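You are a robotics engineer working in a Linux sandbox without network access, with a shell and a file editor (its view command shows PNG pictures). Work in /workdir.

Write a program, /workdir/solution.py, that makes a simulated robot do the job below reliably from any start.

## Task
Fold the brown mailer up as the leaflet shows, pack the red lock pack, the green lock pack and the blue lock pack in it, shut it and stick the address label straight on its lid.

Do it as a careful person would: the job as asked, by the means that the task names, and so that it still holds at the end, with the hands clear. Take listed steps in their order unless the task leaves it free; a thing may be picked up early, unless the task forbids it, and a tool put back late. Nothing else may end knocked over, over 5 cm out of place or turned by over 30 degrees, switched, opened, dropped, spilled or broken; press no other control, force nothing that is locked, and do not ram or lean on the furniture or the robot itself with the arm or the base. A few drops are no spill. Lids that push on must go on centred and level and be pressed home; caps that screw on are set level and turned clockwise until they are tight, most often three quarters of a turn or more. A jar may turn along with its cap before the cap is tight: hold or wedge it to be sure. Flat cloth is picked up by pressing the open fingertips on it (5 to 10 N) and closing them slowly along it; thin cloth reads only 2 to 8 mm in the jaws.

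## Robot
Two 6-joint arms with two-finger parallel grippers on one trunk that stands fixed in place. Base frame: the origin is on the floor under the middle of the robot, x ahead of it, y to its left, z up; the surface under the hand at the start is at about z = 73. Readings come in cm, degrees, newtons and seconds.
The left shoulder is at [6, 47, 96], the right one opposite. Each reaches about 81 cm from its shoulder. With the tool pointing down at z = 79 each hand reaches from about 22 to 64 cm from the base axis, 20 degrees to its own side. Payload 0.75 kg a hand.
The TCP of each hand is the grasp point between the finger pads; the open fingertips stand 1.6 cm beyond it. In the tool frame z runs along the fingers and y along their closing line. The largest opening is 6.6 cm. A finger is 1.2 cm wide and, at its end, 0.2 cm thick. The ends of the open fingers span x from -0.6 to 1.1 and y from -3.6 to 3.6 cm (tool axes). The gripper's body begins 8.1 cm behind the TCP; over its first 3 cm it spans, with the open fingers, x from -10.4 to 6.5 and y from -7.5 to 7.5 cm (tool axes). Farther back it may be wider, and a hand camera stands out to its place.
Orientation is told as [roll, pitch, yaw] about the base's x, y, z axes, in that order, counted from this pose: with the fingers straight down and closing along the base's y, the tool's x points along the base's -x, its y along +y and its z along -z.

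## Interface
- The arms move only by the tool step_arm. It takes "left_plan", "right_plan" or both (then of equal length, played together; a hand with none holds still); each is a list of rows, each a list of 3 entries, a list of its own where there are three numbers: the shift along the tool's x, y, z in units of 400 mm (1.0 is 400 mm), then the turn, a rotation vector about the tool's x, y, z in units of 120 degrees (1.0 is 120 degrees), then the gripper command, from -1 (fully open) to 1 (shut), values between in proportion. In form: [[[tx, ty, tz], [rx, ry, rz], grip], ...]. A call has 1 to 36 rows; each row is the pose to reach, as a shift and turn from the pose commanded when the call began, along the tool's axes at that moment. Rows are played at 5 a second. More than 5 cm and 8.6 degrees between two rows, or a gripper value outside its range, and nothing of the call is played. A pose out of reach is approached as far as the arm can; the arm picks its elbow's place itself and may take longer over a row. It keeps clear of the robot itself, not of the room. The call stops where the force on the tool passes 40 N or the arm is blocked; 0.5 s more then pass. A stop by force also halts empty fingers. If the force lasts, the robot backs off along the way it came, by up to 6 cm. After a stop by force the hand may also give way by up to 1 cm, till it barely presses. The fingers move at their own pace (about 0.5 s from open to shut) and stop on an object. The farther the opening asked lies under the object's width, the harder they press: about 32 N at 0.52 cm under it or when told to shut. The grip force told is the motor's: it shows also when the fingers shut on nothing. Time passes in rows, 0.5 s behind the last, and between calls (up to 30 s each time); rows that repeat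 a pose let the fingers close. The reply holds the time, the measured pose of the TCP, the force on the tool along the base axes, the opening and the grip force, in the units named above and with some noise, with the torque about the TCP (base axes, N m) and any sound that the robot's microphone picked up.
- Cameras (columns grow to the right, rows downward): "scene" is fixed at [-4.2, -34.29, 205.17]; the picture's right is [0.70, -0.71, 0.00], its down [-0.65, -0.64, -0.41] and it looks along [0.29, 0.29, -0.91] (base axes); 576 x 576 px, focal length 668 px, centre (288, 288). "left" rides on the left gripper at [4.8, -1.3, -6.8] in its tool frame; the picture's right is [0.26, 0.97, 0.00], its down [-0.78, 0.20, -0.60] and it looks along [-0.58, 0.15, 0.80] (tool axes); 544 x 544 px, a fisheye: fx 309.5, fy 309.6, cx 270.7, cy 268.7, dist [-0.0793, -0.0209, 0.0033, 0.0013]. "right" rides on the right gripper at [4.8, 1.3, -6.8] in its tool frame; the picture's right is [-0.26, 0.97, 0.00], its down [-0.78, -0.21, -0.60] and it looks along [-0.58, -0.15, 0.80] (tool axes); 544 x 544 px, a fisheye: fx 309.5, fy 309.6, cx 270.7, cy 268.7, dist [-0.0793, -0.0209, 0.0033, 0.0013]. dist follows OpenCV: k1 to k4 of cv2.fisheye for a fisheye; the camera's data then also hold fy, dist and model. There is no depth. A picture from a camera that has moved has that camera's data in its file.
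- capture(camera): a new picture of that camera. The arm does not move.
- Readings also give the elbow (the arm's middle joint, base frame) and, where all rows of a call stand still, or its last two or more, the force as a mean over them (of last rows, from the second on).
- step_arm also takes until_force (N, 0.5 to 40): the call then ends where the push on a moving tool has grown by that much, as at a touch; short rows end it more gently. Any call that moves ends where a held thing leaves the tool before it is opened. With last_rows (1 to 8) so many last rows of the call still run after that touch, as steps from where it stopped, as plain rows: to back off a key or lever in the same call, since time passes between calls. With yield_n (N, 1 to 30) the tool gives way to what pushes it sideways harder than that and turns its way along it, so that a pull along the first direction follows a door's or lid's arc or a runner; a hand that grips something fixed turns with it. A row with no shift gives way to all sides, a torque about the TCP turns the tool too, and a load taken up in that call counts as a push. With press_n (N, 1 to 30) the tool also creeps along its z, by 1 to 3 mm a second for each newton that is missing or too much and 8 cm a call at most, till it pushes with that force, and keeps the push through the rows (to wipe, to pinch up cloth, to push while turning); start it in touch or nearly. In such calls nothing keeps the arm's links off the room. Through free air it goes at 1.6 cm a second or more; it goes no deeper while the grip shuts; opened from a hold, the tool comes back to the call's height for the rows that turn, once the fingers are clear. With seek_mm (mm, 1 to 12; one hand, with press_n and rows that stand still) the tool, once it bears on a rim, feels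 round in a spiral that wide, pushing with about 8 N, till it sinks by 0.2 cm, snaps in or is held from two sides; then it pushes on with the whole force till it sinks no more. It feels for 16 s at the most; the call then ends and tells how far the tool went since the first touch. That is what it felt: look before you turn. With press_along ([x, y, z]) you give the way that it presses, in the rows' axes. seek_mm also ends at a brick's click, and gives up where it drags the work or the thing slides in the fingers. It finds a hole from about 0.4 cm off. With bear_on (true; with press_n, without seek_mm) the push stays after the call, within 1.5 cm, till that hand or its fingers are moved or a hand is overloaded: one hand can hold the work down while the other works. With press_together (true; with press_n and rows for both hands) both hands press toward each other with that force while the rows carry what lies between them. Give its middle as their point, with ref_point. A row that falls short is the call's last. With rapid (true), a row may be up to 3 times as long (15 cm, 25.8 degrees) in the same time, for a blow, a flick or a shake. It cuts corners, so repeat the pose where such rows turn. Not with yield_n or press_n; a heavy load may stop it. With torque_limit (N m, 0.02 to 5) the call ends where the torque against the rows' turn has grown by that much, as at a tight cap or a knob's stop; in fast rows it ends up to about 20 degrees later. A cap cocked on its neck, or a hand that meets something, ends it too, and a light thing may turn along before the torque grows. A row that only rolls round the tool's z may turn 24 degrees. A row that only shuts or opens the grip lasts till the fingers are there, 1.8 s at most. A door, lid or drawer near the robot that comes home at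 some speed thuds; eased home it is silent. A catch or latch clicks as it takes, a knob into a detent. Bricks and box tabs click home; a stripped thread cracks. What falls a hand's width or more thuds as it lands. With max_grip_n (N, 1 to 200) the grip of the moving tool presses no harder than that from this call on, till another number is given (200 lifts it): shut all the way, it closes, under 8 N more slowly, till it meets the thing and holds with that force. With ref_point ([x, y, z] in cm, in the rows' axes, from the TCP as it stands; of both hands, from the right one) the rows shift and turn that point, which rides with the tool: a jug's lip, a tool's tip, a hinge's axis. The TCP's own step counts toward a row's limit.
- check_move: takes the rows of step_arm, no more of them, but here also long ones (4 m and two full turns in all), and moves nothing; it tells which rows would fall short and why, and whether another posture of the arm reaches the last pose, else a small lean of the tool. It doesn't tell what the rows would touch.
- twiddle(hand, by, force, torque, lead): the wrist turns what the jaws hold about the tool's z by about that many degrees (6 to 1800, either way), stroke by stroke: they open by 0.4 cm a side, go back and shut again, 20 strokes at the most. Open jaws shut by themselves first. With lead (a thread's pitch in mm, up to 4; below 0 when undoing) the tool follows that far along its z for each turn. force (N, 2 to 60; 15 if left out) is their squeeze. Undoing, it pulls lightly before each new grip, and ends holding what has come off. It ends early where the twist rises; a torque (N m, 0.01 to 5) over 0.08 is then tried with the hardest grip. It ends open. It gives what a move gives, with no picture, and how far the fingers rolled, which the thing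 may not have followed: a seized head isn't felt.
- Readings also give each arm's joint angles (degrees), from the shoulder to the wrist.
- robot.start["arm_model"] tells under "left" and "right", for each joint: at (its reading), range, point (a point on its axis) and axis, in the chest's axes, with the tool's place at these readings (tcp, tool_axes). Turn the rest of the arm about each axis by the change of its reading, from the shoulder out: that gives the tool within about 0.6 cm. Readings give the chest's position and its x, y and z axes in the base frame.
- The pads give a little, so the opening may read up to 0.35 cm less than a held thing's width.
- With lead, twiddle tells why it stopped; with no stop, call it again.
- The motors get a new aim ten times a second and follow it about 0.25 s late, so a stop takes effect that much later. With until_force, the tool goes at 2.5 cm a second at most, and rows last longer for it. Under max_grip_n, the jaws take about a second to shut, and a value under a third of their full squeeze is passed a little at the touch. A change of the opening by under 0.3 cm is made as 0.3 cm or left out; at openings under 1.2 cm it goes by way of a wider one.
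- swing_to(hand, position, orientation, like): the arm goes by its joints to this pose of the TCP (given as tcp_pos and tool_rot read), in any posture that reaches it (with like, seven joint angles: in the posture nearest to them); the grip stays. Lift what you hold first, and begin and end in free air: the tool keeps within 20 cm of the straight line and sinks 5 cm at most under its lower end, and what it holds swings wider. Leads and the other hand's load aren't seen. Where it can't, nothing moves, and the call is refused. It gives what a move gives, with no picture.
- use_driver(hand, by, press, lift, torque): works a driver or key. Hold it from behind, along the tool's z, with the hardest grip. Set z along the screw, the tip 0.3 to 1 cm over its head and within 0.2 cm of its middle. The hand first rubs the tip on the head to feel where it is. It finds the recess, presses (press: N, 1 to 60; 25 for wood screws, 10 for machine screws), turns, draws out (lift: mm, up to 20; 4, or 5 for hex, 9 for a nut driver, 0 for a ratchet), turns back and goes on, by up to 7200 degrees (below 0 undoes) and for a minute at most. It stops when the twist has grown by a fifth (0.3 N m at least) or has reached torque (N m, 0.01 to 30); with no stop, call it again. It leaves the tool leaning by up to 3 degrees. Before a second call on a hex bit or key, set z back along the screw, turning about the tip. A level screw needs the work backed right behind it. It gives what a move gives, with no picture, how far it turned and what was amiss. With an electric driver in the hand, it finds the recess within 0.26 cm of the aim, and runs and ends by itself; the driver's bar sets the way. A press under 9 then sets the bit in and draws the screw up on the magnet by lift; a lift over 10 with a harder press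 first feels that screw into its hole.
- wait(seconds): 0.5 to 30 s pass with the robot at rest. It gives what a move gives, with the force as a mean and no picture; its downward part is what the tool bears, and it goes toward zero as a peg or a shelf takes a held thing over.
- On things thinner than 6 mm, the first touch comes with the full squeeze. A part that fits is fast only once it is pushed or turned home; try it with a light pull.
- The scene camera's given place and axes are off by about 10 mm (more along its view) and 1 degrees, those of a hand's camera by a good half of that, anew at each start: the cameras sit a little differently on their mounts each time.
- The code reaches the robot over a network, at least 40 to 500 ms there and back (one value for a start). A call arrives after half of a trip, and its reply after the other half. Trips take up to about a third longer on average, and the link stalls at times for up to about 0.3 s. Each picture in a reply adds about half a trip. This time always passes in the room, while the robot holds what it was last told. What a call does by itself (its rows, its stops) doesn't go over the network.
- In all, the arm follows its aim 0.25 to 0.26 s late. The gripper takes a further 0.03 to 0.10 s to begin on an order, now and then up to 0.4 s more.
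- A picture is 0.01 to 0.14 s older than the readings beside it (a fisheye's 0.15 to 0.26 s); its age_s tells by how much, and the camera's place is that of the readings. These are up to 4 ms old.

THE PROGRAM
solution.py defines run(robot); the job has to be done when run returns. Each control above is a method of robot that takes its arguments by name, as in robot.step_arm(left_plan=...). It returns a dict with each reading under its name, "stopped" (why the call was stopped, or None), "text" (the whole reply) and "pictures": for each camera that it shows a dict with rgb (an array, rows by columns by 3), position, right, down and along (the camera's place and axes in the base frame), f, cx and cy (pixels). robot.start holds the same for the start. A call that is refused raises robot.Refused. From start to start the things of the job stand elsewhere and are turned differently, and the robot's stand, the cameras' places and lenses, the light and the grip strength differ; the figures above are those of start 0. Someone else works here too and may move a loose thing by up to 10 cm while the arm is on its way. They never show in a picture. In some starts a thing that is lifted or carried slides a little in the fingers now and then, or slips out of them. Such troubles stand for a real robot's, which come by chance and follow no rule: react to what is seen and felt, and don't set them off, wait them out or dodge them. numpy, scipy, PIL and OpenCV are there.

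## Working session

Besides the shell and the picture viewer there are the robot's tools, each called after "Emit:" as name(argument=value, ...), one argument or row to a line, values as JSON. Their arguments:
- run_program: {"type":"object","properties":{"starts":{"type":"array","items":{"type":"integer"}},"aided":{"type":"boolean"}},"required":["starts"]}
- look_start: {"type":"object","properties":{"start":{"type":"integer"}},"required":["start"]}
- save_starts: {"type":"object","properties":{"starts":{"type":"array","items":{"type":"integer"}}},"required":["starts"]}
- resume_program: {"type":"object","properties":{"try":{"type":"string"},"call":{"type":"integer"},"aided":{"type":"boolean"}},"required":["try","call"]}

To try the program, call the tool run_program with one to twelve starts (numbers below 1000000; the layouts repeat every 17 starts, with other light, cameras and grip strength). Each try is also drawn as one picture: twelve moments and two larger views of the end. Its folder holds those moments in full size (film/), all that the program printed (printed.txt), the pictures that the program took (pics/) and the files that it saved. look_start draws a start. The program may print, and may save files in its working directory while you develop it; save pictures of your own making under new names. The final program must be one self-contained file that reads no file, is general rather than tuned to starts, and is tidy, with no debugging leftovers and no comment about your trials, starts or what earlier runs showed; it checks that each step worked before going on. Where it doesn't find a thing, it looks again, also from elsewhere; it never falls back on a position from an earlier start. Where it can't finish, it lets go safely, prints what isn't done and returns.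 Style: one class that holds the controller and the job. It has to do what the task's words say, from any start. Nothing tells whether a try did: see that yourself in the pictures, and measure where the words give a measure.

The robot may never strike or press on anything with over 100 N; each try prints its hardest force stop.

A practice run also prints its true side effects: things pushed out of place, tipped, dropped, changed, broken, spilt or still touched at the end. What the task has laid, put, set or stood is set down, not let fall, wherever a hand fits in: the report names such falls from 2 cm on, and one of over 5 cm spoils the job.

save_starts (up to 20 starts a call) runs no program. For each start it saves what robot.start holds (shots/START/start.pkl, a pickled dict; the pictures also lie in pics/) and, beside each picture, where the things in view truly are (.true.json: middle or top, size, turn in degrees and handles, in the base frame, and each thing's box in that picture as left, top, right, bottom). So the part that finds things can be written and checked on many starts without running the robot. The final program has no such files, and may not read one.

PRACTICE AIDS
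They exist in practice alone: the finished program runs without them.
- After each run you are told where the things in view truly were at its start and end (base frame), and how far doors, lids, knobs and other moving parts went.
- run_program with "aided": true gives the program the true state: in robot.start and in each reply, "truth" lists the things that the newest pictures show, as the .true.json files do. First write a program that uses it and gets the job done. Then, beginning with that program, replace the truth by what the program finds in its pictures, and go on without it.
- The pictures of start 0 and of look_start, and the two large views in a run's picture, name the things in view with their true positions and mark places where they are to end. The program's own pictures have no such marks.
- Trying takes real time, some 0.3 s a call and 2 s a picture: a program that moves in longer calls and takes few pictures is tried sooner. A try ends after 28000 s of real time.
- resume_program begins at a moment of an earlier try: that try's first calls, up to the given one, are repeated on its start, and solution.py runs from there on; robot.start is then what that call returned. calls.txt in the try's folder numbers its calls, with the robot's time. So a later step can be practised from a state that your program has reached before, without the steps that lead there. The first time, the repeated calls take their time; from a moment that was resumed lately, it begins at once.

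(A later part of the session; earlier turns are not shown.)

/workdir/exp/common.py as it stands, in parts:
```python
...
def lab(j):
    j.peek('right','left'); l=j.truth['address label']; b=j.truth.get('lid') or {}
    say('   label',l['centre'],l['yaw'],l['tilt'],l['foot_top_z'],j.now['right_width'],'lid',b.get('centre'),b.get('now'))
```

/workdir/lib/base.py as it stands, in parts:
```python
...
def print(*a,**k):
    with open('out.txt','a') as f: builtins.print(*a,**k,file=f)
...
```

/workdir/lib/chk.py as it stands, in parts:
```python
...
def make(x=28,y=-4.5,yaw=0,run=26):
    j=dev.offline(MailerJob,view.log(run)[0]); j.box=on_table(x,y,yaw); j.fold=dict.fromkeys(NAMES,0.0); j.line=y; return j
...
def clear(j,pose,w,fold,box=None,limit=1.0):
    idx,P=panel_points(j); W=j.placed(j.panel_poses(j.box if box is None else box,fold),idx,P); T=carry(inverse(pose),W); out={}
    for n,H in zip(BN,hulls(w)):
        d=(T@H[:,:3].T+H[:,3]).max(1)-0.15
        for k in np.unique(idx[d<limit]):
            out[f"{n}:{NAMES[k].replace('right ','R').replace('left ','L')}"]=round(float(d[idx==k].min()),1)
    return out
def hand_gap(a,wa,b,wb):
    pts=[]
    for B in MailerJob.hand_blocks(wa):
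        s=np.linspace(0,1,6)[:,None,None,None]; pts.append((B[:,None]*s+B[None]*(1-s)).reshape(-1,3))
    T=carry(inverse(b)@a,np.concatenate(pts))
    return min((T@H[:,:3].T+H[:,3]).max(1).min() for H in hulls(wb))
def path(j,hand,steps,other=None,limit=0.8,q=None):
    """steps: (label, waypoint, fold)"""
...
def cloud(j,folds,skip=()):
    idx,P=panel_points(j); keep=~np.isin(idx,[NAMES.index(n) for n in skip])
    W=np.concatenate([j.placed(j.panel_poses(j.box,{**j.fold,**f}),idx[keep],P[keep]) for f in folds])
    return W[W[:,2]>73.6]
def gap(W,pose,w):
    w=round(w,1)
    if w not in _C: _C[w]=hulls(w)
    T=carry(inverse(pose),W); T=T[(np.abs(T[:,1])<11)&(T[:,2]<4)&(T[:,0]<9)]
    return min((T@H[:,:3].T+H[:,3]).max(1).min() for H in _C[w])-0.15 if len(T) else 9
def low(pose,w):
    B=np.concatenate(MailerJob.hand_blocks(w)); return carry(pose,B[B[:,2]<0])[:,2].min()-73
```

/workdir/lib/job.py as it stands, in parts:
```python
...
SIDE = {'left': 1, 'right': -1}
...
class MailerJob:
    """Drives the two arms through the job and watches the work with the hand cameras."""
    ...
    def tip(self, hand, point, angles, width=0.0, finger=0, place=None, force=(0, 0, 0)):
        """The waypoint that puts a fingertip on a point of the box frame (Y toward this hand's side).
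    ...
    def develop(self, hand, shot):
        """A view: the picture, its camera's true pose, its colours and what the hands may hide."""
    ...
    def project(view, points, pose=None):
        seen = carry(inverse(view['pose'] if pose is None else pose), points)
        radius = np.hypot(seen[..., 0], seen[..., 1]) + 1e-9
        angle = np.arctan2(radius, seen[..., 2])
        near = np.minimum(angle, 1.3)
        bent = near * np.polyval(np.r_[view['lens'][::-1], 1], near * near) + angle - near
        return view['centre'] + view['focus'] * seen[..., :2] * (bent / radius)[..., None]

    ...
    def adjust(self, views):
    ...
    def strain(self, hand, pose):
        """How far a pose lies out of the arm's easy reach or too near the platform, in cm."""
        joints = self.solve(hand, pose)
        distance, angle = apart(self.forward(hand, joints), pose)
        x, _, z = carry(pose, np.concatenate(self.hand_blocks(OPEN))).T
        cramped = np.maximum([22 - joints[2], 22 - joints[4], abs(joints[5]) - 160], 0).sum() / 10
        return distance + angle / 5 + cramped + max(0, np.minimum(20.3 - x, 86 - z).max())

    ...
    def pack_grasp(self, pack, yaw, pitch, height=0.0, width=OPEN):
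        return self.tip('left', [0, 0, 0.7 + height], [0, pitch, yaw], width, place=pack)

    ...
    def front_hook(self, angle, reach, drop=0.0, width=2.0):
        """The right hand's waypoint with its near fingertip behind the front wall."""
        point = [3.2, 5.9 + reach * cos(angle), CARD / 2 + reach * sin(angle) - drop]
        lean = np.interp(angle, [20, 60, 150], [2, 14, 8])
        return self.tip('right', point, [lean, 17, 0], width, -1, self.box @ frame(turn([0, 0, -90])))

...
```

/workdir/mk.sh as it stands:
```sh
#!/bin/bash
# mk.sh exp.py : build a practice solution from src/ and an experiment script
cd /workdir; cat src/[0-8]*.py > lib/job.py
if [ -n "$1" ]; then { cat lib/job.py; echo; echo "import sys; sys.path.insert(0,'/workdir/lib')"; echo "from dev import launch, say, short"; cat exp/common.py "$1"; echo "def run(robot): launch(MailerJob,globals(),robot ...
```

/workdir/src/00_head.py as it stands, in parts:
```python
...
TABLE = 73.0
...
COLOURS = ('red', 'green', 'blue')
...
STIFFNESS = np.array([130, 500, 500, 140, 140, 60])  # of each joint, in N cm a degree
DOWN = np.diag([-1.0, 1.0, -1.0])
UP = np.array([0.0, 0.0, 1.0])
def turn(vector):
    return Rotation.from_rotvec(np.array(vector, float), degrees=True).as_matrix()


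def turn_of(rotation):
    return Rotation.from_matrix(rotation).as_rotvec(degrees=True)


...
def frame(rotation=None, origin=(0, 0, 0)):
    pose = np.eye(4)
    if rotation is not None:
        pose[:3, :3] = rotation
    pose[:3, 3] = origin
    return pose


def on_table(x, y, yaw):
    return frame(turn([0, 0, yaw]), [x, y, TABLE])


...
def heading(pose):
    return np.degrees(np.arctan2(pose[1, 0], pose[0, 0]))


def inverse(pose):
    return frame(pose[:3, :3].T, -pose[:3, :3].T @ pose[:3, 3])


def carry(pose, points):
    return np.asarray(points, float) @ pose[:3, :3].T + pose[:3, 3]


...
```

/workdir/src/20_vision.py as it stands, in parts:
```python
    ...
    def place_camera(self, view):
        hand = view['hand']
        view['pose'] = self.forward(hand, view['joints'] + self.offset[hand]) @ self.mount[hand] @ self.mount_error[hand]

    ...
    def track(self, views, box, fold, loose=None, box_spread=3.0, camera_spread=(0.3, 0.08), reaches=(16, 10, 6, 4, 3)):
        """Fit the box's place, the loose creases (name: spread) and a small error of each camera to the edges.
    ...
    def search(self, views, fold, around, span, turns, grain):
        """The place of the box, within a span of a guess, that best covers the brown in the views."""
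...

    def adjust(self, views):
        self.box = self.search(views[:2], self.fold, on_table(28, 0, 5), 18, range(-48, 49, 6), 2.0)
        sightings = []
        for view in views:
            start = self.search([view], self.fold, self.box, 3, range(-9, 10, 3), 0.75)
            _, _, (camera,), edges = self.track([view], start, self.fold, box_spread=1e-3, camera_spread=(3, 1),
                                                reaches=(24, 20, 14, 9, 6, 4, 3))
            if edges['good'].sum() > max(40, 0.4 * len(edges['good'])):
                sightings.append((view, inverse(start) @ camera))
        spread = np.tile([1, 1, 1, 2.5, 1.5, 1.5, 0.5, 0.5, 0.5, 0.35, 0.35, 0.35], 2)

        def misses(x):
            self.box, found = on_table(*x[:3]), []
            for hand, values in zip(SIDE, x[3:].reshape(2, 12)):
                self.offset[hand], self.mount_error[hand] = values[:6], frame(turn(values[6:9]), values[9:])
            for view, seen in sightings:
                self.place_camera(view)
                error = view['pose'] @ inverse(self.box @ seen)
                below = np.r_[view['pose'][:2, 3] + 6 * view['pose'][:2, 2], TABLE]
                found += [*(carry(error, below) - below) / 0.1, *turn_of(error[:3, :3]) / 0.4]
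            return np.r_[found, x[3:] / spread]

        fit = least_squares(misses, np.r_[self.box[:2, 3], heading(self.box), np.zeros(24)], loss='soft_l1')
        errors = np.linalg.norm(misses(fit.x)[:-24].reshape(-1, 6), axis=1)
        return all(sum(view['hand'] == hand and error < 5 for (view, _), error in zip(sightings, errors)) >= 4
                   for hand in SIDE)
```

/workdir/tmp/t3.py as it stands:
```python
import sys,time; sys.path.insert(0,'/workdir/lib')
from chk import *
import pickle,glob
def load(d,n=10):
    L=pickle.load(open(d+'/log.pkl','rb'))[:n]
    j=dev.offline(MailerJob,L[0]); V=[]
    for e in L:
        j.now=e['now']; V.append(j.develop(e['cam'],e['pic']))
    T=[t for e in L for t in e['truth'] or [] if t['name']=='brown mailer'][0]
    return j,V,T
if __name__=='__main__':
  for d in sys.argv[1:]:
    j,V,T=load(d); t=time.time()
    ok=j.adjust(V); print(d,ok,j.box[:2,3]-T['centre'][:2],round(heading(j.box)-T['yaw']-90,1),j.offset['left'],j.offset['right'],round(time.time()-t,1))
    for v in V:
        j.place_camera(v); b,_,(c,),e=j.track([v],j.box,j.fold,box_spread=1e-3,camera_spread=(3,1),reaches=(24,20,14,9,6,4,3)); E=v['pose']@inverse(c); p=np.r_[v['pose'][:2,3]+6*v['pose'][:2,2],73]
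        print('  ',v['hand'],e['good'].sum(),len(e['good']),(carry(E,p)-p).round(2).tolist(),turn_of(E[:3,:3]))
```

View /workdir/tmp/a.png

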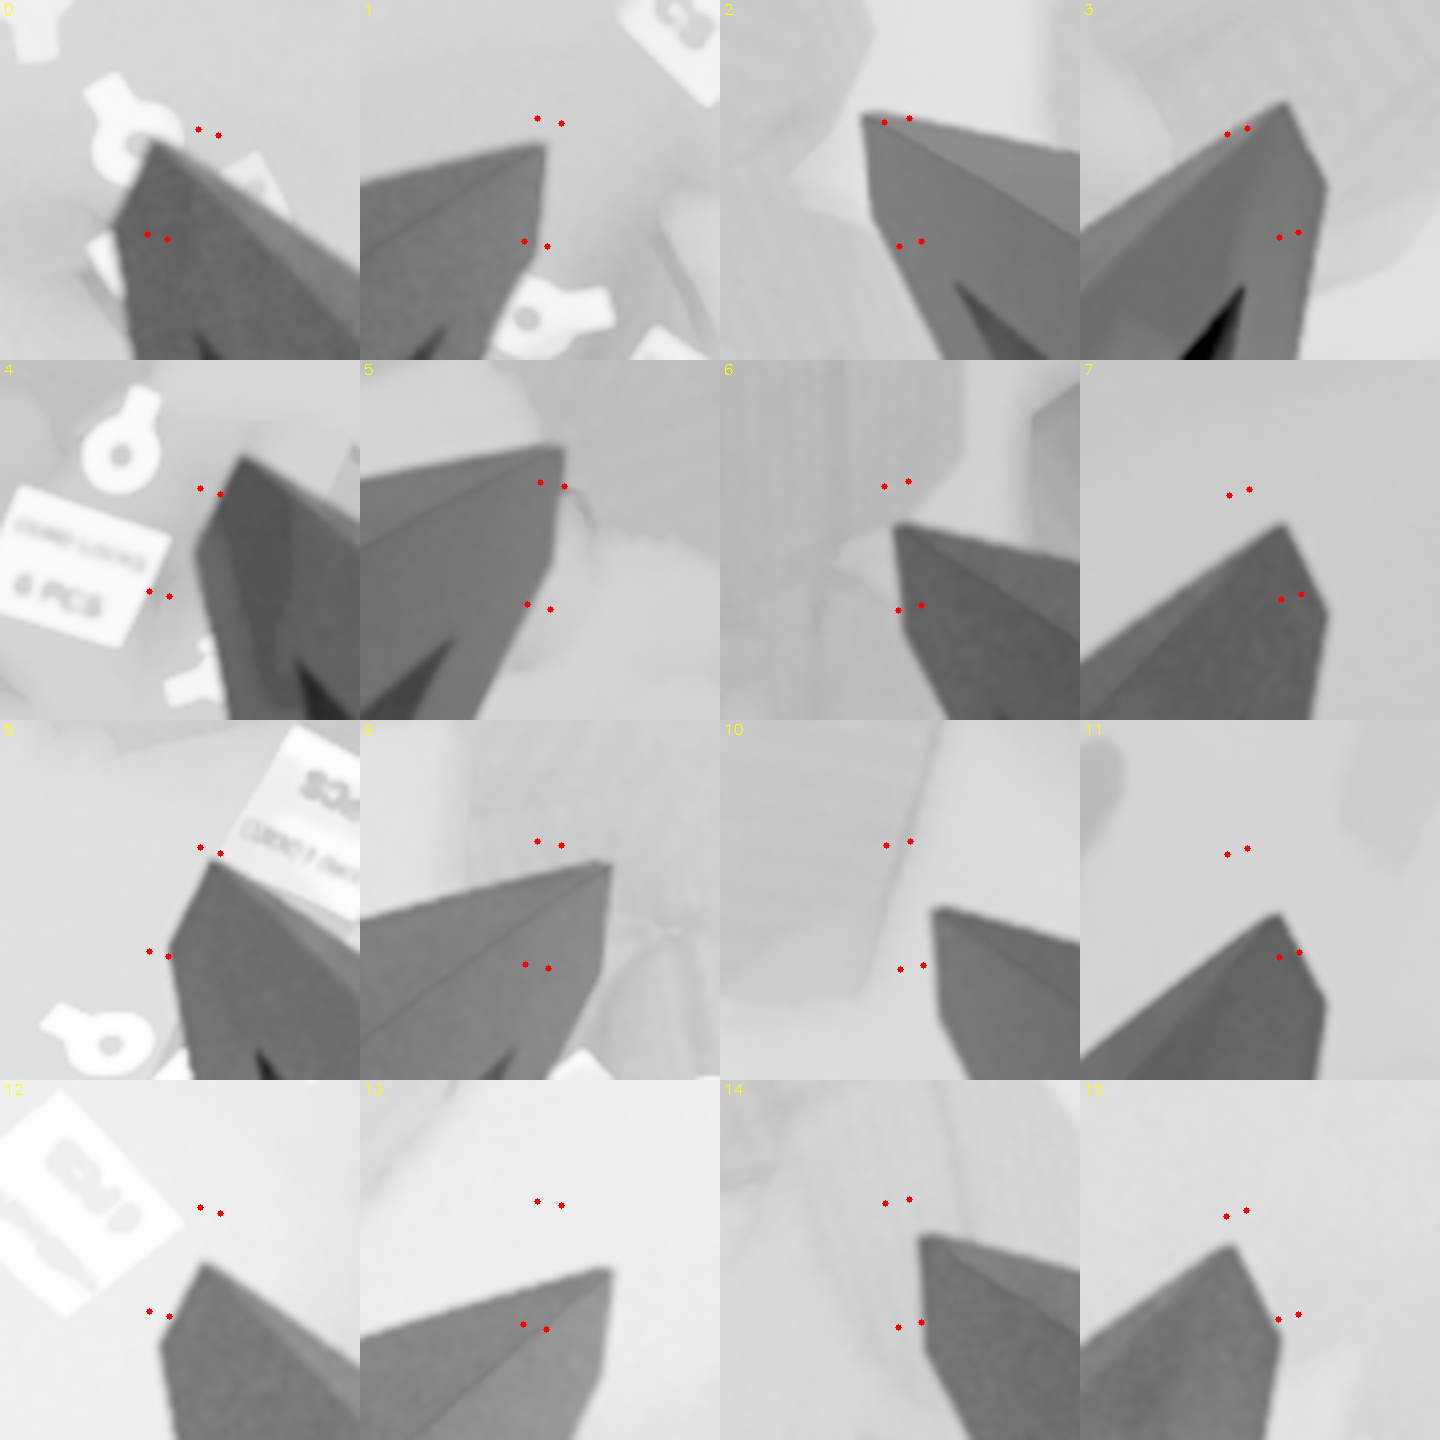

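```bash
cd /workdir; cat > tmp/t7.py <<'E'
import sys; sys.path.insert(0,'/workdir/tmp')
from t3 import *
TIPS=np.array([[0.8,3.3,1.6],[0.8,-3.3,1.6]])
def tips(j,views,P):
    v=views[0]; light=np.max([x['light'] for x in views],0); out=[]
    ex=j.project(v,P,j.mount[v['hand']])
    for p,o in zip(ex,ex[::-1]):
        x,y=np.round(p).astype(int)-40
        crop=light[y:y+90,x:x+80]
        lo,hi=np.percentile(crop,[4,70]); n,lab=cv2.connectedComponents((crop<(lo+hi)/2).astype(np.uint8))
        k=np.bincount(lab[-1],minlength=2)[1:].argmax()+1
        pts=np.argwhere(lab==k)[:,::-1]+[x,y]
        if len(pts)==0: out.append([np.nan]*2); continue
        s=pts@[0.6*np.sign(o[0]-p[0]),-1]
        out.append(pts[s>s.max()-1].mean(0))
    return np.array(out),ex
class R: pass
data=[]
for s in range(17):
    st=pickle.load(open(f'shots/{s}/start.pkl','rb')); r=R(); r.start=st; j=MailerJob(r)
    for h in SIDE:
        j.grey[h]=np.zeros(2)
        v=j.develop(h,st['pictures'][h])
        for P in (np.array([[-0.3,3.3,1.6],[-0.3,-3.3,1.6]]),):
            t,ex=tips(j,[v],P); data.append((j,v,t)); print(s,h[0],(t-ex).round(1).tolist(),end=' ')
    print()
print(j.project(v,np.array([[-0.3,3.3,1.6],[0.8,3.3,1.6]]),j.mount[h]))
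def res(x): return np.nan_to_num(np.concatenate([(j.project(v,np.array([[x[0],3.3,x[1]],[x[0],-3.3,x[1]]]),j.mount[v['hand']])-t).ravel() for j,v,t in data]))
f=least_squares(res,[-0.3,1.6],loss='soft_l1',f_scale=10); print(f.x.round(2).tolist(),np.std(f.fun))
for d in ('runs/091_start10','runs/091_start21','runs/091_start1','runs/091_start13'):
    j,V,T=load(d); j.adjust(V)
    for h in SIDE:
        vs=[v for v in V if v['hand']==h]; P=np.array([[f.x[0],3.3,f.x[1]],[f.x[0],-3.3,f.x[1]]])
        t,ex=tips(j,vs,P); print(d,h,(t-ex).round(1).tolist(),(t-j.project(vs[0],P,j.mount[h]@j.mount_error[h])).round(1).tolist(),j.mount_error[h][:3,3].round(2).tolist())
E
python3 tmp/t7.py
```

```text
0 l [[26.9, -37.8], [3.9, -40.3]] 0 r [[7.2, -2.2], [-10.3, -15.2]] 
1 l [[15.7, -22.4], [14.5, -25.3]] 1 r [[9.3, -14.6], [-5.4, -8.4]] 
2 l [[6.9, -26.5], [12.2, -25.5]] 2 r [[17.3, -20.5], [-14.9, -23.4]] 
3 l [[-1.0, -23.7], [-17.2, -29.9]] 3 r [[-9.1, -12.7], [-30.5, -4.2]] 
4 l [[4.9, -26.0], [-25.1, -34.8]] 4 r [[-6.8, -39.5], [-27.4, -40.0]] 
5 l [[-7.1, -31.3], [-36.5, 45.6]] 5 r [[-0.2, -34.0], [-19.3, -25.9]] 
6 l [[28.2, -33.3], [-1.7, 1.9]] 6 r [[-23.8, -20.1], [3.9, -39.7]] 
7 l [[13.5, -38.2], [11.2, -40.2]] 7 r [[-13.0, -39.9], [-18.8, -38.2]] 
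8 l [[10.3, -20.8], [19.6, -21.3]] 8 r [[-11.7, -8.5], [5.0, -10.1]] 
9 l [[23.0, -18.3], [15.4, -22.8]] 9 r [[-21.8, -13.3], [-15.6, -8.5]] 
10 l [[2.2, -25.3], [-1.9, -25.3]] 10 r [[-7.8, -31.1], [-13.7, 12.3]] 
11 l [[33.4, -20.7], [9.0, -29.2]] 11 r [[-13.1, -39.1], [-12.0, -37.3]] 
12 l [[10.7, -39.7], [-0.9, -40.0]] 12 r [[-2.4, -39.6], [-2.7, -35.6]] 
13 l [[13.1, -11.1], [14.3, -14.3]] 13 r [[6.3, -22.8], [37.6, -19.6]] 
14 l [[21.0, -29.7], [14.2, -33.7]] 14 r [[1.8, -16.3], [-13.2, -12.9]] 
15 l [[0.6, -2.3], [-30.9, -9.3]] 15 r [[4.8, -36.5], [-16.1, -24.8]] 
16 l [[38.5, -33.2], [-17.5, -11.6]] 16 r [[20.1, -6.6], [-7.0, 12.3]] 
[[375.4 220.6]
 [371.9 189.3]]
[0.66, 1.55] 15.11890720937029
runs/091_start10 left [[-10.4, -0.7], [-4.4, 1.0]] [[1.4, -3.6], [1.2, -4.3]] [0.17, -0.06, -0.35]
runs/091_start10 right [[-5.7, -5.6], [8.3, -9.5]] [[-4.1, 16.9], [14.2, 9.8]] [0.09, 0.6, 0.34]
runs/091_start21 left [[11.6, -11.5], [-0.6, -14.6]] [[11.8, -4.4], [-3.0, -8.4]] [-0.08, 0.11, -0.12]
runs/091_start21 right [[2.5, 5.6], [7.2, 5.5]] [[4.1, -5.4], [-2.1, -1.8]] [-0.12, -0.23, -0.64]
runs/091_start1 left [[4.2, 0.2], [11.7, 0.0]] [[3.6, -3.0], [1.1, -5.0]] [-0.19, -0.09, -0.52]
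runs/091_start1 right [[11.9, 11.6], [6.7, 13.2]] [[6.3, -6.5], [-4.1, -2.2]] [-0.3, -0.66, -0.38]
runs/091_start13 left [[2.1, 10.5], [12.2, 11.7]] [[0.7, -1.5], [-2.8, -4.5]] [-0.36, -0.4, -0.75]
runs/091_start13 right [[9.0, 3.8], [-4.5, 5.6]] [[0.0, -1.6], [-3.5, -1.6]] [-0.06, -0.23, 0.46]
```

```bash
cd /workdir; python3 - <<'E'
import re
s=open('src/20_vision.py').read()
i=s.index('    def adjust(self, views):')
s=s[:i]+'''    def see_fingertips(self, views):
        """The pixels of the open fingers' outermost corners, which stay dark in all views of one hand."""
        light = np.max([view['light'] for view in views], 0)
        expected, found = self.project(views[0], TIPS, self.mount[views[0]['hand']]), []
        for pixel, other in zip(expected, expected[::-1]):
            x, y = np.round(pixel).astype(int) - 40
            patch = light[y:y + 90, x:x + 80]
            parts = cv2.connectedComponents((patch < np.percentile(patch, [4, 70]).mean()).astype(np.uint8))[1]
            finger = np.argwhere(parts == np.bincount(parts[-1], minlength=2)[1:].argmax() + 1)[:, ::-1] + [x, y]
            reach = finger @ [0.6 * np.sign(other[0] - pixel[0]), -1]
            found.append(finger[reach > reach.max() - 1].mean(0) if len(finger) else pixel)
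        return np.array(found)

    def sight_blank(self, view, span):
        """The camera's pose in the box frame, from a view of the flat blank; None if its edges don't fit."""
        start = self.search([view], self.fold, self.box, span, np.arange(-3, 3.1) * span, span / 4)
        _, _, (camera,), edges = self.track([view], start, self.fold, box_spread=1e-3, camera_spread=(span, span / 3),
                                            reaches=(24, 20, 14, 9, 6, 4, 3))
        return inverse(start) @ camera if edges['good'].sum() > max(40, 0.4 * len(edges['good'])) else None

    def adjust(self, views):
        """Fit the joints' offsets, the cameras' seats and the blank's place to these views; whether they agree."""
        own = {hand: [view for view in views if view['hand'] == hand] for hand in SIDE}
        tips = {hand: self.see_fingertips(own[hand]) for hand in SIDE}
        spread = np.tile([1.2, 1.2, 1.5, 2.5, 2.5, 2.5, 0.6, 0.6, 0.6, 0.4, 0.4, 0.7], 2)

        def misses(x):
            self.box, found = on_table(*x[:3]), []
            for hand, values in zip(SIDE, x[3:].reshape(2, 12)):
                self.offset[hand], self.mount_error[hand] = values[:6], frame(turn(values[6:9]), values[9:])
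                found += [*(self.project(own[hand][0], TIPS, self.mount[hand] @ self.mount_error[hand]) - tips[hand]).ravel() / 2]
            for view in views:
                self.place_camera(view)
            for view, seen in sightings:
                error = view['pose'] @ inverse(self.box @ seen)
                below = np.r_[view['pose'][:2, 3] + 6 * view['pose'][:2, 2], TABLE]
                found += [*(carry(error, below) - below) / 0.1, *turn_of(error[:3, :3]) / 0.4]
            return np.r_[x[3:] / spread, found]

        sightings = []
        x = least_squares(misses, np.zeros(27)).x
        misses(x)
        box = self.search(views[:2], self.fold, on_table(28, 0, 5), 18, range(-48, 49, 6), 2.0)
        x[:3] = *box[:2, 3], heading(box)
        for span in (3, 1.5):
            misses(x)
            sightings = [(view, seen) for view in views for seen in [self.sight_blank(view, span)] if seen is not None]
            for loss in ('linear', 'soft_l1'):
                x = least_squares(misses, x, loss=loss, f_scale=1.5).x
        errors = np.linalg.norm(misses(x)[32:].reshape(-1, 6), axis=1)
        say('   calibrated',misses(x)[24:32].round(1),errors.round(1),self.offset,{h:m[:3,3] for h,m in self.mount_error.items()})
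        return all(sum(view['hand'] == hand and error < 5 for (view, _), error in zip(sightings, errors)) >= 4
                   for hand in SIDE)
'''
open('src/20_vision.py','w').write(s)
s=open('src/00_head.py').read()
s=s.replace("DOWN = np.diag","TIPS = np.array([[0.8, 3.3, 1.6], [0.8, -3.3, 1.6]])  # corners of the open fingers, in the tool frame\nDOWN = np.diag")
open('src/00_head.py','w').write(s)
E
./mk.sh; sed -i 's/np.array(\[\[-0.3,3.3,1.6\],\[-0.3,-3.3,1.6\]\]),):/np.array([[0.8,3.3,1.6],[0.8,-3.3,1.6]]),):/' tmp/t7.py; sed -i '/^for d in/,$d' tmp/t7.py; python3 tmp/t7.py | tail -20
cat > tmp/t8.py <<'E'
import sys; sys.path.insert(0,'/workdir/tmp')
from t3 import *
job.say=print
for d in sys.argv[1:]:
    j,V,T=load(d); t=time.time()
    ok=j.adjust(V); print(d,ok,(j.box[:2,3]-T['centre'][:2]).round(2).tolist(),round(heading(j.box)-T['yaw']-90,1),round(time.time()-t,1))
E
python3 tmp/t8.py runs/091_start*
```

```text
0 l [[14.1, -11.4], [0.8, -18.1]] 0 r [[10.2, 28.5], [3.7, 11.0]] 
1 l [[2.9, 4.4], [11.1, 5.4]] 1 r [[12.8, 16.3], [7.5, 17.7]] 
2 l [[-5.4, -2.0], [9.1, 4.8]] 2 r [[-8.3, -1.0], [-2.1, 2.7]] 
3 l [[15.3, -25.3], [-21.2, 0.8]] 3 r [[-5.5, 18.3], [-17.6, 21.9]] 
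4 l [[-8.0, -0.0], [23.7, -40.4]] 4 r [[-5.3, -17.8], [-15.1, -14.8]] 
5 l [[-20.0, -6.0], [-19.3, -6.7]] 5 r [[3.3, -3.2], [-6.3, 0.0]] 
6 l [[15.5, -7.0], [19.8, -12.1]] 6 r [[-20.7, 10.5], [8.0, -40.4]] 
7 l [[0.8, -11.5], [8.9, -11.3]] 7 r [[-11.9, -13.5], [-6.3, -11.6]] 
8 l [[-2.5, 5.0], [17.6, 9.4]] 8 r [[-8.2, 23.2], [18.3, 16.9]] 
9 l [[10.1, 9.5], [12.8, 8.0]] 9 r [[-18.9, 17.8], [-2.7, 17.7]] 
10 l [[-9.7, -1.0], [-5.4, 5.4]] 10 r [[-5.2, -1.2], [9.1, -4.7]] 
11 l [[20.2, 5.7], [5.4, 1.2]] 11 r [[-9.9, -9.6], [1.0, -12.2]] 
12 l [[-2.1, -13.8], [-3.6, -15.1]] 12 r [[1.0, -8.8], [10.7, -10.2]] 
13 l [[0.3, 15.0], [11.2, 16.4]] 13 r [[9.7, 8.0], [38.4, 2.8]] 
14 l [[7.6, -2.3], [11.0, -3.5]] 14 r [[6.0, 14.1], [-0.3, 13.0]] 
15 l [[-12.3, 23.8], [14.5, -39.5]] 15 r [[8.3, -5.5], [-3.3, 1.4]] 
16 l [[26.2, -7.4], [26.4, -10.7]] 16 r [[-8.9, 1.0], [38.6, -39.6]] 
[[375.4 220.6]
 [371.9 189.3]]
[0.75, 1.81] 14.193595267206867
   calibrated [-0.6 -0.2  0.3  0.5 -1.9  0.7  0.9 -0.4] [0.9 1.4 1.  2.3 0.5 0.9 2.  0.9 0.8 1.5] {'left': array([ 1.2, -0.2,  0.1, -2.3, -0.7,  1.1]), 'right': array([-0.4, -0.2, -0.3,  2. ,  0.8,  0.6])} {'left': array([-0.2, -0.1, -0.5]), 'right': array([-0.3, -0.6, -0.2])}
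runs/091_start1 True [-0.11, 0.18] 0.3 2.1
   calibrated [ 0.  -0.2 -0.2 -0.1 -0.7 -0.2  0.7 -0.3] [0.7 0.8 1.  0.9 0.6 1.1 0.9 0.8 0.9 1. ] {'left': array([ 0.5, -0.4,  0.7,  0.5, -0.2,  2.5]), 'right': array([-1.2, -0.6,  0.5,  2. ,  3. ,  0.1])} {'left': array([ 0.2, -0.1, -0.4]), 'right': array([-0.1,  0.2, -0.9])}
runs/091_start10 True [-0.88, -0.39] -0.2 1.9
   calibrated [-0.  -0.6  1.   0.4 -0.7 -0.1  0.3 -0.1] [0.5 0.9 1.  0.9 0.8 1.  0.5 0.5 0.6 0.2] {'left': array([-0.2, -0.1,  0.2,  1. ,  0.1, -0.2]), 'right': array([ 1.1, -0.3,  0.6, -3.9,  0.3,  3.9])} {'left': array([-0.3, -0.4, -0.7]), 'right': array([-0. , -0.4,  0.5])}
runs/091_start13 True [-0.4, -0.32] 0.1 1.9
   calibrated [-2.8 -0.1  1.4  0.7 -0.9  0.5  0.6 -0.5] [1.1 1.2 2.3 1.2 1.2 0.9 0.9 1.1 1.1 1. ] {'left': array([-1.1, -0.3,  0. ,  3. , -0.6, -0.1]), 'right': array([-0.4, -0.5,  0.4,  2.2, -1.5,  0.1])} {'left': array([-0.2,  0.2,  0.2]), 'right': array([-0.2, -0.2, -0.5])}
runs/091_start21 True [0.18, 0.15] -0.3 2.0
```

```bash
cd /workdir; cat > tmp/t8.py <<'E'
import sys; sys.path.insert(0,'/workdir/tmp')
from t3 import *
job.say=lambda *a:0
D=[load(d) for d in sys.argv[1:]]
LS=job.least_squares; last=[0]
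def ls(*a,**k):
    r=LS(*a,**k); last[0]=r.cost; return r
job.least_squares=ls
for x,y,z in ((0.8,3.3,1.6),(0.8,3.4,1.6),(0.8,3.5,1.6),(0.7,3.4,1.6),(0.9,3.4,1.6),(0.6,3.4,1.6)):
    job.TIPS[:]=[[x,y,z],[x,-y,z]]; c=[];e=[]
    for j,V,T in D:
        ok=j.adjust(V); c.append(last[0]); e.append((j.box[:2,3]-T['centre'][:2]).round(2).tolist())
    print(x,y,z,np.round(c,1),round(sum(c),1),e)
E
python3 tmp/t8.py runs/091_start*
```

```text
0.8 3.3 1.6 [14.2  9.   8.4 14.2] 45.7 [[-0.11, 0.18], [-0.88, -0.39], [-0.4, -0.32], [0.18, 0.15]]
0.8 3.4 1.6 [12.4  8.8  7.5 11. ] 39.8 [[-0.07, 0.14], [-0.82, -0.34], [-0.33, -0.34], [0.22, 0.17]]
0.8 3.5 1.6 [13.9 11.7 10.1 10.2] 45.8 [[-0.06, 0.1], [-0.76, -0.28], [-0.29, -0.33], [0.28, 0.18]]
0.7 3.4 1.6 [13.5  8.2  7.1 12.2] 41.0 [[0.0, 0.13], [-0.73, -0.34], [-0.26, -0.34], [0.32, 0.16]]
0.9 3.4 1.6 [13.1 11.4  9.8 11.1] 45.4 [[-0.19, 0.14], [-0.91, -0.33], [-0.42, -0.35], [0.15, 0.18]]
0.6 3.4 1.6 [16.4  9.1  8.4 15.7] 49.6 [[0.09, 0.13], [-0.65, -0.3], [-0.2, -0.35], [0.41, 0.19]]
```

```bash
cd /workdir; cat > tmp/t9.py <<'E'
import sys; sys.path.insert(0,'/workdir/lib')
from chk import *
j=make(37.5,1); j.fold.update(back=31,front=150,**{'left front ear':-45,'right front ear':-45,'left wing':18})
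R=[j.front_hook(a,5.0,width=3.0) for a in (130,146,160)]
W=cloud(j,[{},{'front':120},{'front':160}],skip=('base',))
res=[]
for x in (2.5,3.5):
  for y in (2.5,3.5,4.5):
    for lean in (26,34,42):
      for ah in (-5,5,15):
        for sp in (-78,-55,-100):
            p=j.tip('left',[x,y,0.3],[lean,ah,sp])[0]
            g=min(hand_gap(p,0,r[0],3) for r in R)
            if g>1.3: res.append((round(min(g,gap(W,p,0)+0.3),1),x,y,lean,ah,sp,round(g,1),round(gap(W,p,0),1),round(j.strain('left',p),1)))
for y in (2.5,3.5,4.5):
    for r in sorted([r for r in res if r[2]==y and r[-1]<0.2],reverse=True)[:5]: print(r)
p=j.tip('left',[2.5,2.5,0.3],[26,5,-78])[0]; print([hand_gap(p,0,r[0],3) for r in R],gap(W,p,0))
# nudge
j.fold.update(back=80,lid=-22,front=85,**{'left front ear':76,'left back ear':76,'right front ear':-20,'right back ear':-20,'left wing':14,'left inner':18})
for lean in (50,60,68):
  for ah in (0,10,20):
    for sp in (0,90):
      for z in (3.5,4.8):
        o=[]
        for b,x in ((76,8.6),(76,7.2),(93,5.9)):
            p=j.tip('left',[x,7.8,z],[lean,-ah,sp])[0]; c=clear(j,p,0,{**j.fold,'back':b},limit=3); 
            o.append(min([(v,k) for k,v in c.items() if not k.endswith(':back')] or [(9,'')]))
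        print(lean,-ah,sp,z,round(j.strain('left',p),1),round(low(p,0),1),o)
E
python3 tmp/t9.py
```

```text
(np.float64(1.0), 3.5, 2.5, 34, 5, -100, np.float64(1.4), np.float64(0.7), np.float64(0.0))
(np.float64(0.9), 2.5, 2.5, 34, 15, -55, np.float64(1.6), np.float64(0.6), np.float64(0.0))
(np.float64(0.9), 2.5, 2.5, 34, 5, -100, np.float64(1.4), np.float64(0.6), np.float64(0.0))
(np.float64(0.8), 3.5, 2.5, 42, 5, -100, np.float64(2.3), np.float64(0.5), np.float64(0.0))
(np.float64(0.8), 3.5, 2.5, 34, 5, -78, np.float64(2.0), np.float64(0.5), np.float64(0.0))
(np.float64(1.5), 3.5, 3.5, 26, 5, -78, np.float64(1.6), np.float64(1.2), np.float64(0.0))
(np.float64(1.4), 2.5, 3.5, 34, 15, -55, np.float64(1.9), np.float64(1.1), np.float64(0.0))
(np.float64(1.4), 2.5, 3.5, 26, 15, -55, np.float64(1.4), np.float64(1.1), np.float64(0.0))
(np.float64(1.3), 2.5, 3.5, 26, 5, -78, np.float64(1.5), np.float64(1.0), np.float64(0.0))
(np.float64(1.1), 3.5, 3.5, 34, 15, -55, np.float64(2.3), np.float64(0.8), np.float64(0.0))
(np.float64(1.7), 3.5, 4.5, 26, 5, -78, np.float64(2.2), np.float64(1.4), np.float64(0.0))
(np.float64(1.6), 3.5, 4.5, 26, 5, -55, np.float64(1.6), np.float64(1.4), np.float64(0.0))
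(np.float64(1.6), 2.5, 4.5, 26, 5, -78, np.float64(1.8), np.float64(1.3), np.float64(0.0))
(np.float64(1.5), 3.5, 4.5, 26, 5, -100, np.float64(1.7), np.float64(1.2), np.float64(0.0))
(np.float64(1.5), 2.5, 4.5, 26, 15, -55, np.float64(1.6), np.float64(1.2), np.float64(0.0))
[np.float64(1.663287180038159), np.float64(1.1341622332922716), np.float64(0.6033743062290746)] 0.9339125599163877
50 0 0 3.5 0.0 3.7 [(-1.2, 's-:Lwing'), (-1.2, 's-:Lwing'), (-1.5, 'rail:Lwing')]
50 0 0 4.8 0.0 5.0 [(-1.4, 's-:Lwing'), (-1.0, 'f-:Lwing'), (-1.5, 'rail:Lwing')]
50 0 90 3.5 0.0 4.0 [(-0.9, 's+:Lwing'), (-1.1, 's+:Lwing'), (-1.2, 'd405:Lwing')]
50 0 90 4.8 0.0 5.3 [(-1.3, 's+:Lwing'), (-1.1, 'f+:Lwing'), (-0.8, 's+:Lwing')]
50 -10 0 3.5 0.0 3.4 [(-1.2, 's-:Lwing'), (-0.8, 'f-:Lwing'), (-1.0, 's-:Lwing')]
50 -10 0 4.8 0.0 4.7 [(-1.1, 'f-:Lwing'), (-0.6, 'f-:Lwing'), (-1.3, 's-:Lwing')]
50 -10 90 3.5 0.0 3.6 [(-1.0, 's+:Lwing'), (-0.7, 'f+:Lwing'), (-0.9, 's+:Lwing')]
50 -10 90 4.8 0.0 4.9 [(-1.1, 'f+:Lwing'), (-0.5, 'f+:Lback ear'), (-1.3, 's+:Lwing')]
50 -20 0 3.5 0.0 3.0 [(-0.9, 'f-:Lwing'), (-0.8, 'f-:Lback ear'), (-0.7, 'f-:Lback ear')]
50 -20 0 4.8 0.0 4.3 [(-0.9, 'f-:Lwing'), (-0.5, 'f+:Lback ear'), (-0.8, 'f-:Lwing')]
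50 -20 90 3.5 0.9 3.0 [(-1.0, 'f+:Lwing'), (-0.8, 'f-:Lback ear'), (-0.8, 'f+:Lwing')]
50 -20 90 4.8 0.6 4.3 [(-1.0, 'f+:Lwing'), (-0.6, 'f-:Lback ear'), (-0.8, 'f+:Lwing')]
60 0 0 3.5 0.0 1.6 [(-0.5, 'rail:Lwing'), (-0.5, 'f-:Lback ear'), (-1.1, 'rail:Lwing')]
60 0 0 4.8 0.0 2.9 [(-0.8, 'f-:Lwing'), (-0.8, 'f-:Lwing'), (-0.9, 'rail:Lwing')]
60 0 90 3.5 0.0 2.2 [(-0.1, 'f-:Lwing'), (-0.5, 'f-:Lback ear'), (-0.4, 'f-:Lback ear')]
60 0 90 4.8 0.0 3.5 [(-0.7, 'f-:Lwing'), (-0.9, 'f+:Lwing'), (-0.5, 'f-:Lback ear')]
60 -10 0 3.5 0.0 1.4 [(-0.2, 'f-:Lback ear'), (-0.5, 'f-:Lback ear'), (-0.5, 'f-:Lback ear')]
60 -10 0 4.8 0.0 2.7 [(-0.8, 'f-:Lwing'), (-0.6, 'f-:Lwing'), (-0.6, 'f-:Lwing')]
60 -10 90 3.5 0.0 1.9 [(-0.2, 'f-:Lback ear'), (-0.5, 'f-:Lback ear'), (-0.5, 'f-:Lback ear')]
60 -10 90 4.8 0.0 3.2 [(-0.8, 'f+:Lwing'), (-0.5, 'f+:Lback ear'), (-0.6, 'f+:Lwing')]
60 -20 0 3.5 0.0 1.0 [(-0.4, 'f-:Lback ear'), (-0.6, 'f-:Lback ear'), (-0.6, 'f-:Lback ear')]
60 -20 0 4.8 0.0 2.3 [(-0.7, 'f-:Lwing'), (-0.5, 'f-:Lback ear'), (-0.5, 'f+:Lback ear')]
60 -20 90 3.5 1.3 1.4 [(-0.5, 'f-:Lback ear'), (-0.6, 'f-:Lback ear'), (-0.6, 'f-:Lback ear')]
60 -20 90 4.8 1.1 2.7 [(-0.9, 'f+:Lwing'), (-0.6, 'f-:Lback ear'), (-0.7, 'f+:Lwing')]
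68 0 0 3.5 0.0 -0.0 [(0.1, 'rail:Lwing'), (-0.5, 'f-:Lback ear'), (-1.2, 'rail:Linner')]
68 0 0 4.8 0.0 1.3 [(-0.0, 'f-:Lwing'), (-0.4, 'f-:Lback ear'), (-0.5, 'f-:Lback ear')]
68 0 90 3.5 0.0 0.8 [(-0.0, 'fish:Linner'), (-0.4, 'f-:Lback ear'), (-0.4, 'f-:Lback ear')]
68 0 90 4.8 0.0 2.1 [(-0.3, 'f-:Lwing'), (-0.5, 'f-:Lback ear'), (-0.5, 'f-:Lback ear')]
68 -10 0 3.5 0.0 -0.2 [(-0.8, 'rail:Linner'), (-1.2, 'rail:Linner'), (-1.2, 'rail:Linner')]
68 -10 0 4.8 0.0 1.1 [(-0.2, 'f-:Lback ear'), (-0.4, 'f+:Lback ear'), (-0.5, 'f-:Lback ear')]
68 -10 90 3.5 0.1 0.5 [(-0.1, 'fish:Linner'), (-0.5, 'f-:Lback ear'), (-0.4, 'f-:Lback ear')]
68 -10 90 4.8 0.0 1.8 [(-0.2, 'f+:Lwing'), (-0.5, 'f-:Lback ear'), (-0.5, 'f-:Lback ear')]
68 -20 0 3.5 0.0 -0.5 [(-1.2, 'rail:Linner'), (-1.2, 'rail:Linner'), (-1.2, 'rail:Linner')]
68 -20 0 4.8 0.0 0.8 [(-0.5, 'f-:Lback ear'), (-0.5, 'f+:Lback ear'), (-0.6, 'f-:Lback ear')]
68 -20 90 3.5 1.4 0.2 [(-0.2, 'f-:Lback ear'), (-0.6, 'f-:Lback ear'), (-0.5, 'f-:Lback ear')]
68 -20 90 4.8 1.3 1.5 [(-0.4, 'f-:Lback ear'), (-0.6, 'f-:Lback ear'), (-0.5, 'f-:Lback ear')]
```

```bash
cd /workdir; sed -i 's/TIPS = np.array(\[\[0.8, 3.3, 1.6\], \[0.8, -3.3, 1.6\]\])/TIPS = np.array([[0.77, 3.4, 1.6], [0.77, -3.4, 1.6]])/' src/00_head.py; ./mk.sh; cat > tmp/t9.py <<'E'
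import sys; sys.path.insert(0,'/workdir/lib')
from chk import *
import json,glob
j=make(28,0)
for s in range(17):
    T={}
    for f in glob.glob(f'shots/{s}/pics/*.true.json'):
        d=json.load(open(f)); d=d if isinstance(d,list) else d.get('things',d)
        for t in d: T[t['name']]=t
    o=[]
    for c in COLOURS:
        t=T.get(c+' lock pack')
        if not t: o.append(c+' ?'); continue
        p=on_table(*t['centre'][:2],t['yaw']+90)
        best=min((round(float(j.strain('left',j.pack_grasp(p,y,pi)[0])),1),abs(pi),pi,y) for pi in (0,12,-12,25,-25,35,-35) for y in (0,180))
        o.append(f"{c[0]} ({t['centre'][0]:.0f},{t['centre'][1]:.0f},{t['yaw']+90:.0f}) c{best[0]} p{best[2]}")
    m=T['brown mailer']; l=T.get('address label')
    print(s,' | '.join(o),'| box',m['centre'][:2],m['yaw']+90,'| label',l and l['centre'][:2],l and l['yaw']+90)
E
python3 tmp/t9.py
```

```text
0 r (24,25,-4) c0.0 p12 | g (34,27,178) c0.0 p0 | b (50,16,46) c0.0 p0 | box [25.6, -6.6] -9.0 | label [45.3, -35.6] 16.0
1 r (43,16,-84) c0.0 p0 | g (31,28,-61) c0.0 p0 | b (52,28,256) c0.0 p0 | box [25.8, 3.1] 21.0 | label [26.6, -35.8] -3.0
2 r (39,19,105) c0.0 p0 | g (52,22,5) c0.0 p0 | b (36,29,195) c0.0 p0 | box [23.6, -4.7] -2.0 | label [46.4, -33.5] -22.0
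3 r (32,11,-21) c0.0 p0 | g (29,21,-70) c0.0 p0 | b (57,14,129) c0.0 p12 | box [27.2, -11.1] 22.0 | label [27.4, -43.7] 16.0
4 r (26,27,-6) c0.0 p12 | g (38,25,179) c0.0 p0 | b (46,15,2) c0.0 p0 | box [28.7, -3.6] -13.0 | label [49.5, -35.0] -21.0
5 r (28,30,3) c0.0 p0 | g (39,31,203) c0.0 p0 | b (48,22,211) c0.0 p0 | box [25.8, 4.2] 18.0 | label [33.9, -33.8] 9.0
6 r (33,27,-13) c0.0 p0 | g (60,28,125) c0.0 p0 | b (52,14,144) c0.0 p0 | box [27.4, -3.2] -6.0 | label [33.4, -31.8] 0.0
7 r (28,18,-12) c0.0 p0 | g (46,23,11) c0.0 p0 | b (51,11,32) c0.0 p0 | box [30.5, -5.2] 37.0 | label [43.7, -37.4] 19.0
8 r (32,23,-81) c0.0 p0 | g (64,24,166) c0.0 p12 | b (48,14,29) c0.0 p0 | box [29.6, -7.0] -1.0 | label [43.5, -35.4] 22.0
9 r (32,26,96) c0.0 p0 | g (50,16,87) c0.0 p0 | b (57,16,262) c0.0 p0 | box [30.3, 0.9] 22.0 | label [33.4, -36.6] -7.0
10 r (28,18,73) c0.0 p0 | g (42,16,159) c0.0 p0 | b (64,18,148) c0.0 p25 | box [30.3, -12.0] 10.0 | label [40.3, -37.2] -31.0
11 r (53,19,209) c0.0 p0 | g (26,32,262) c1.1 p-35 | b (58,32,4) c0.0 p0 | box [26.7, 9.0] -14.0 | label [35.4, -33.2] 5.0
12 r (30,26,187) c0.0 p0 | g (41,25,105) c0.0 p0 | b (52,18,263) c0.0 p0 | box [31.1, -2.3] -17.0 | label [33.6, -37.1] -1.0
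13 r (21,23,103) c4.7 p-35 | g (31,22,16) c0.0 p0 | b (41,22,-3) c0.0 p0 | box [23.9, -6.0] 8.0 | label [49.8, -33.9] -34.0
14 r (46,10,31) c0.0 p0 | g (41,21,110) c0.0 p0 | b (58,20,140) c0.0 p0 | box [25.6, -6.1] -9.0 | label [30.1, -41.3] 4.0
15 r (27,17,94) c1.0 p-35 | g (46,19,269) c0.0 p0 | b (56,18,250) c0.0 p0 | box [31.3, -6.9] 22.0 | label [40.1, -35.3] -9.0
16 r (26,25,220) c0.0 p-12 | g (52,20,199) c0.0 p0 | b (38,21,257) c0.0 p0 | box [30.2, -8.4] -6.0 | label [44.9, -34.2] -23.0
```

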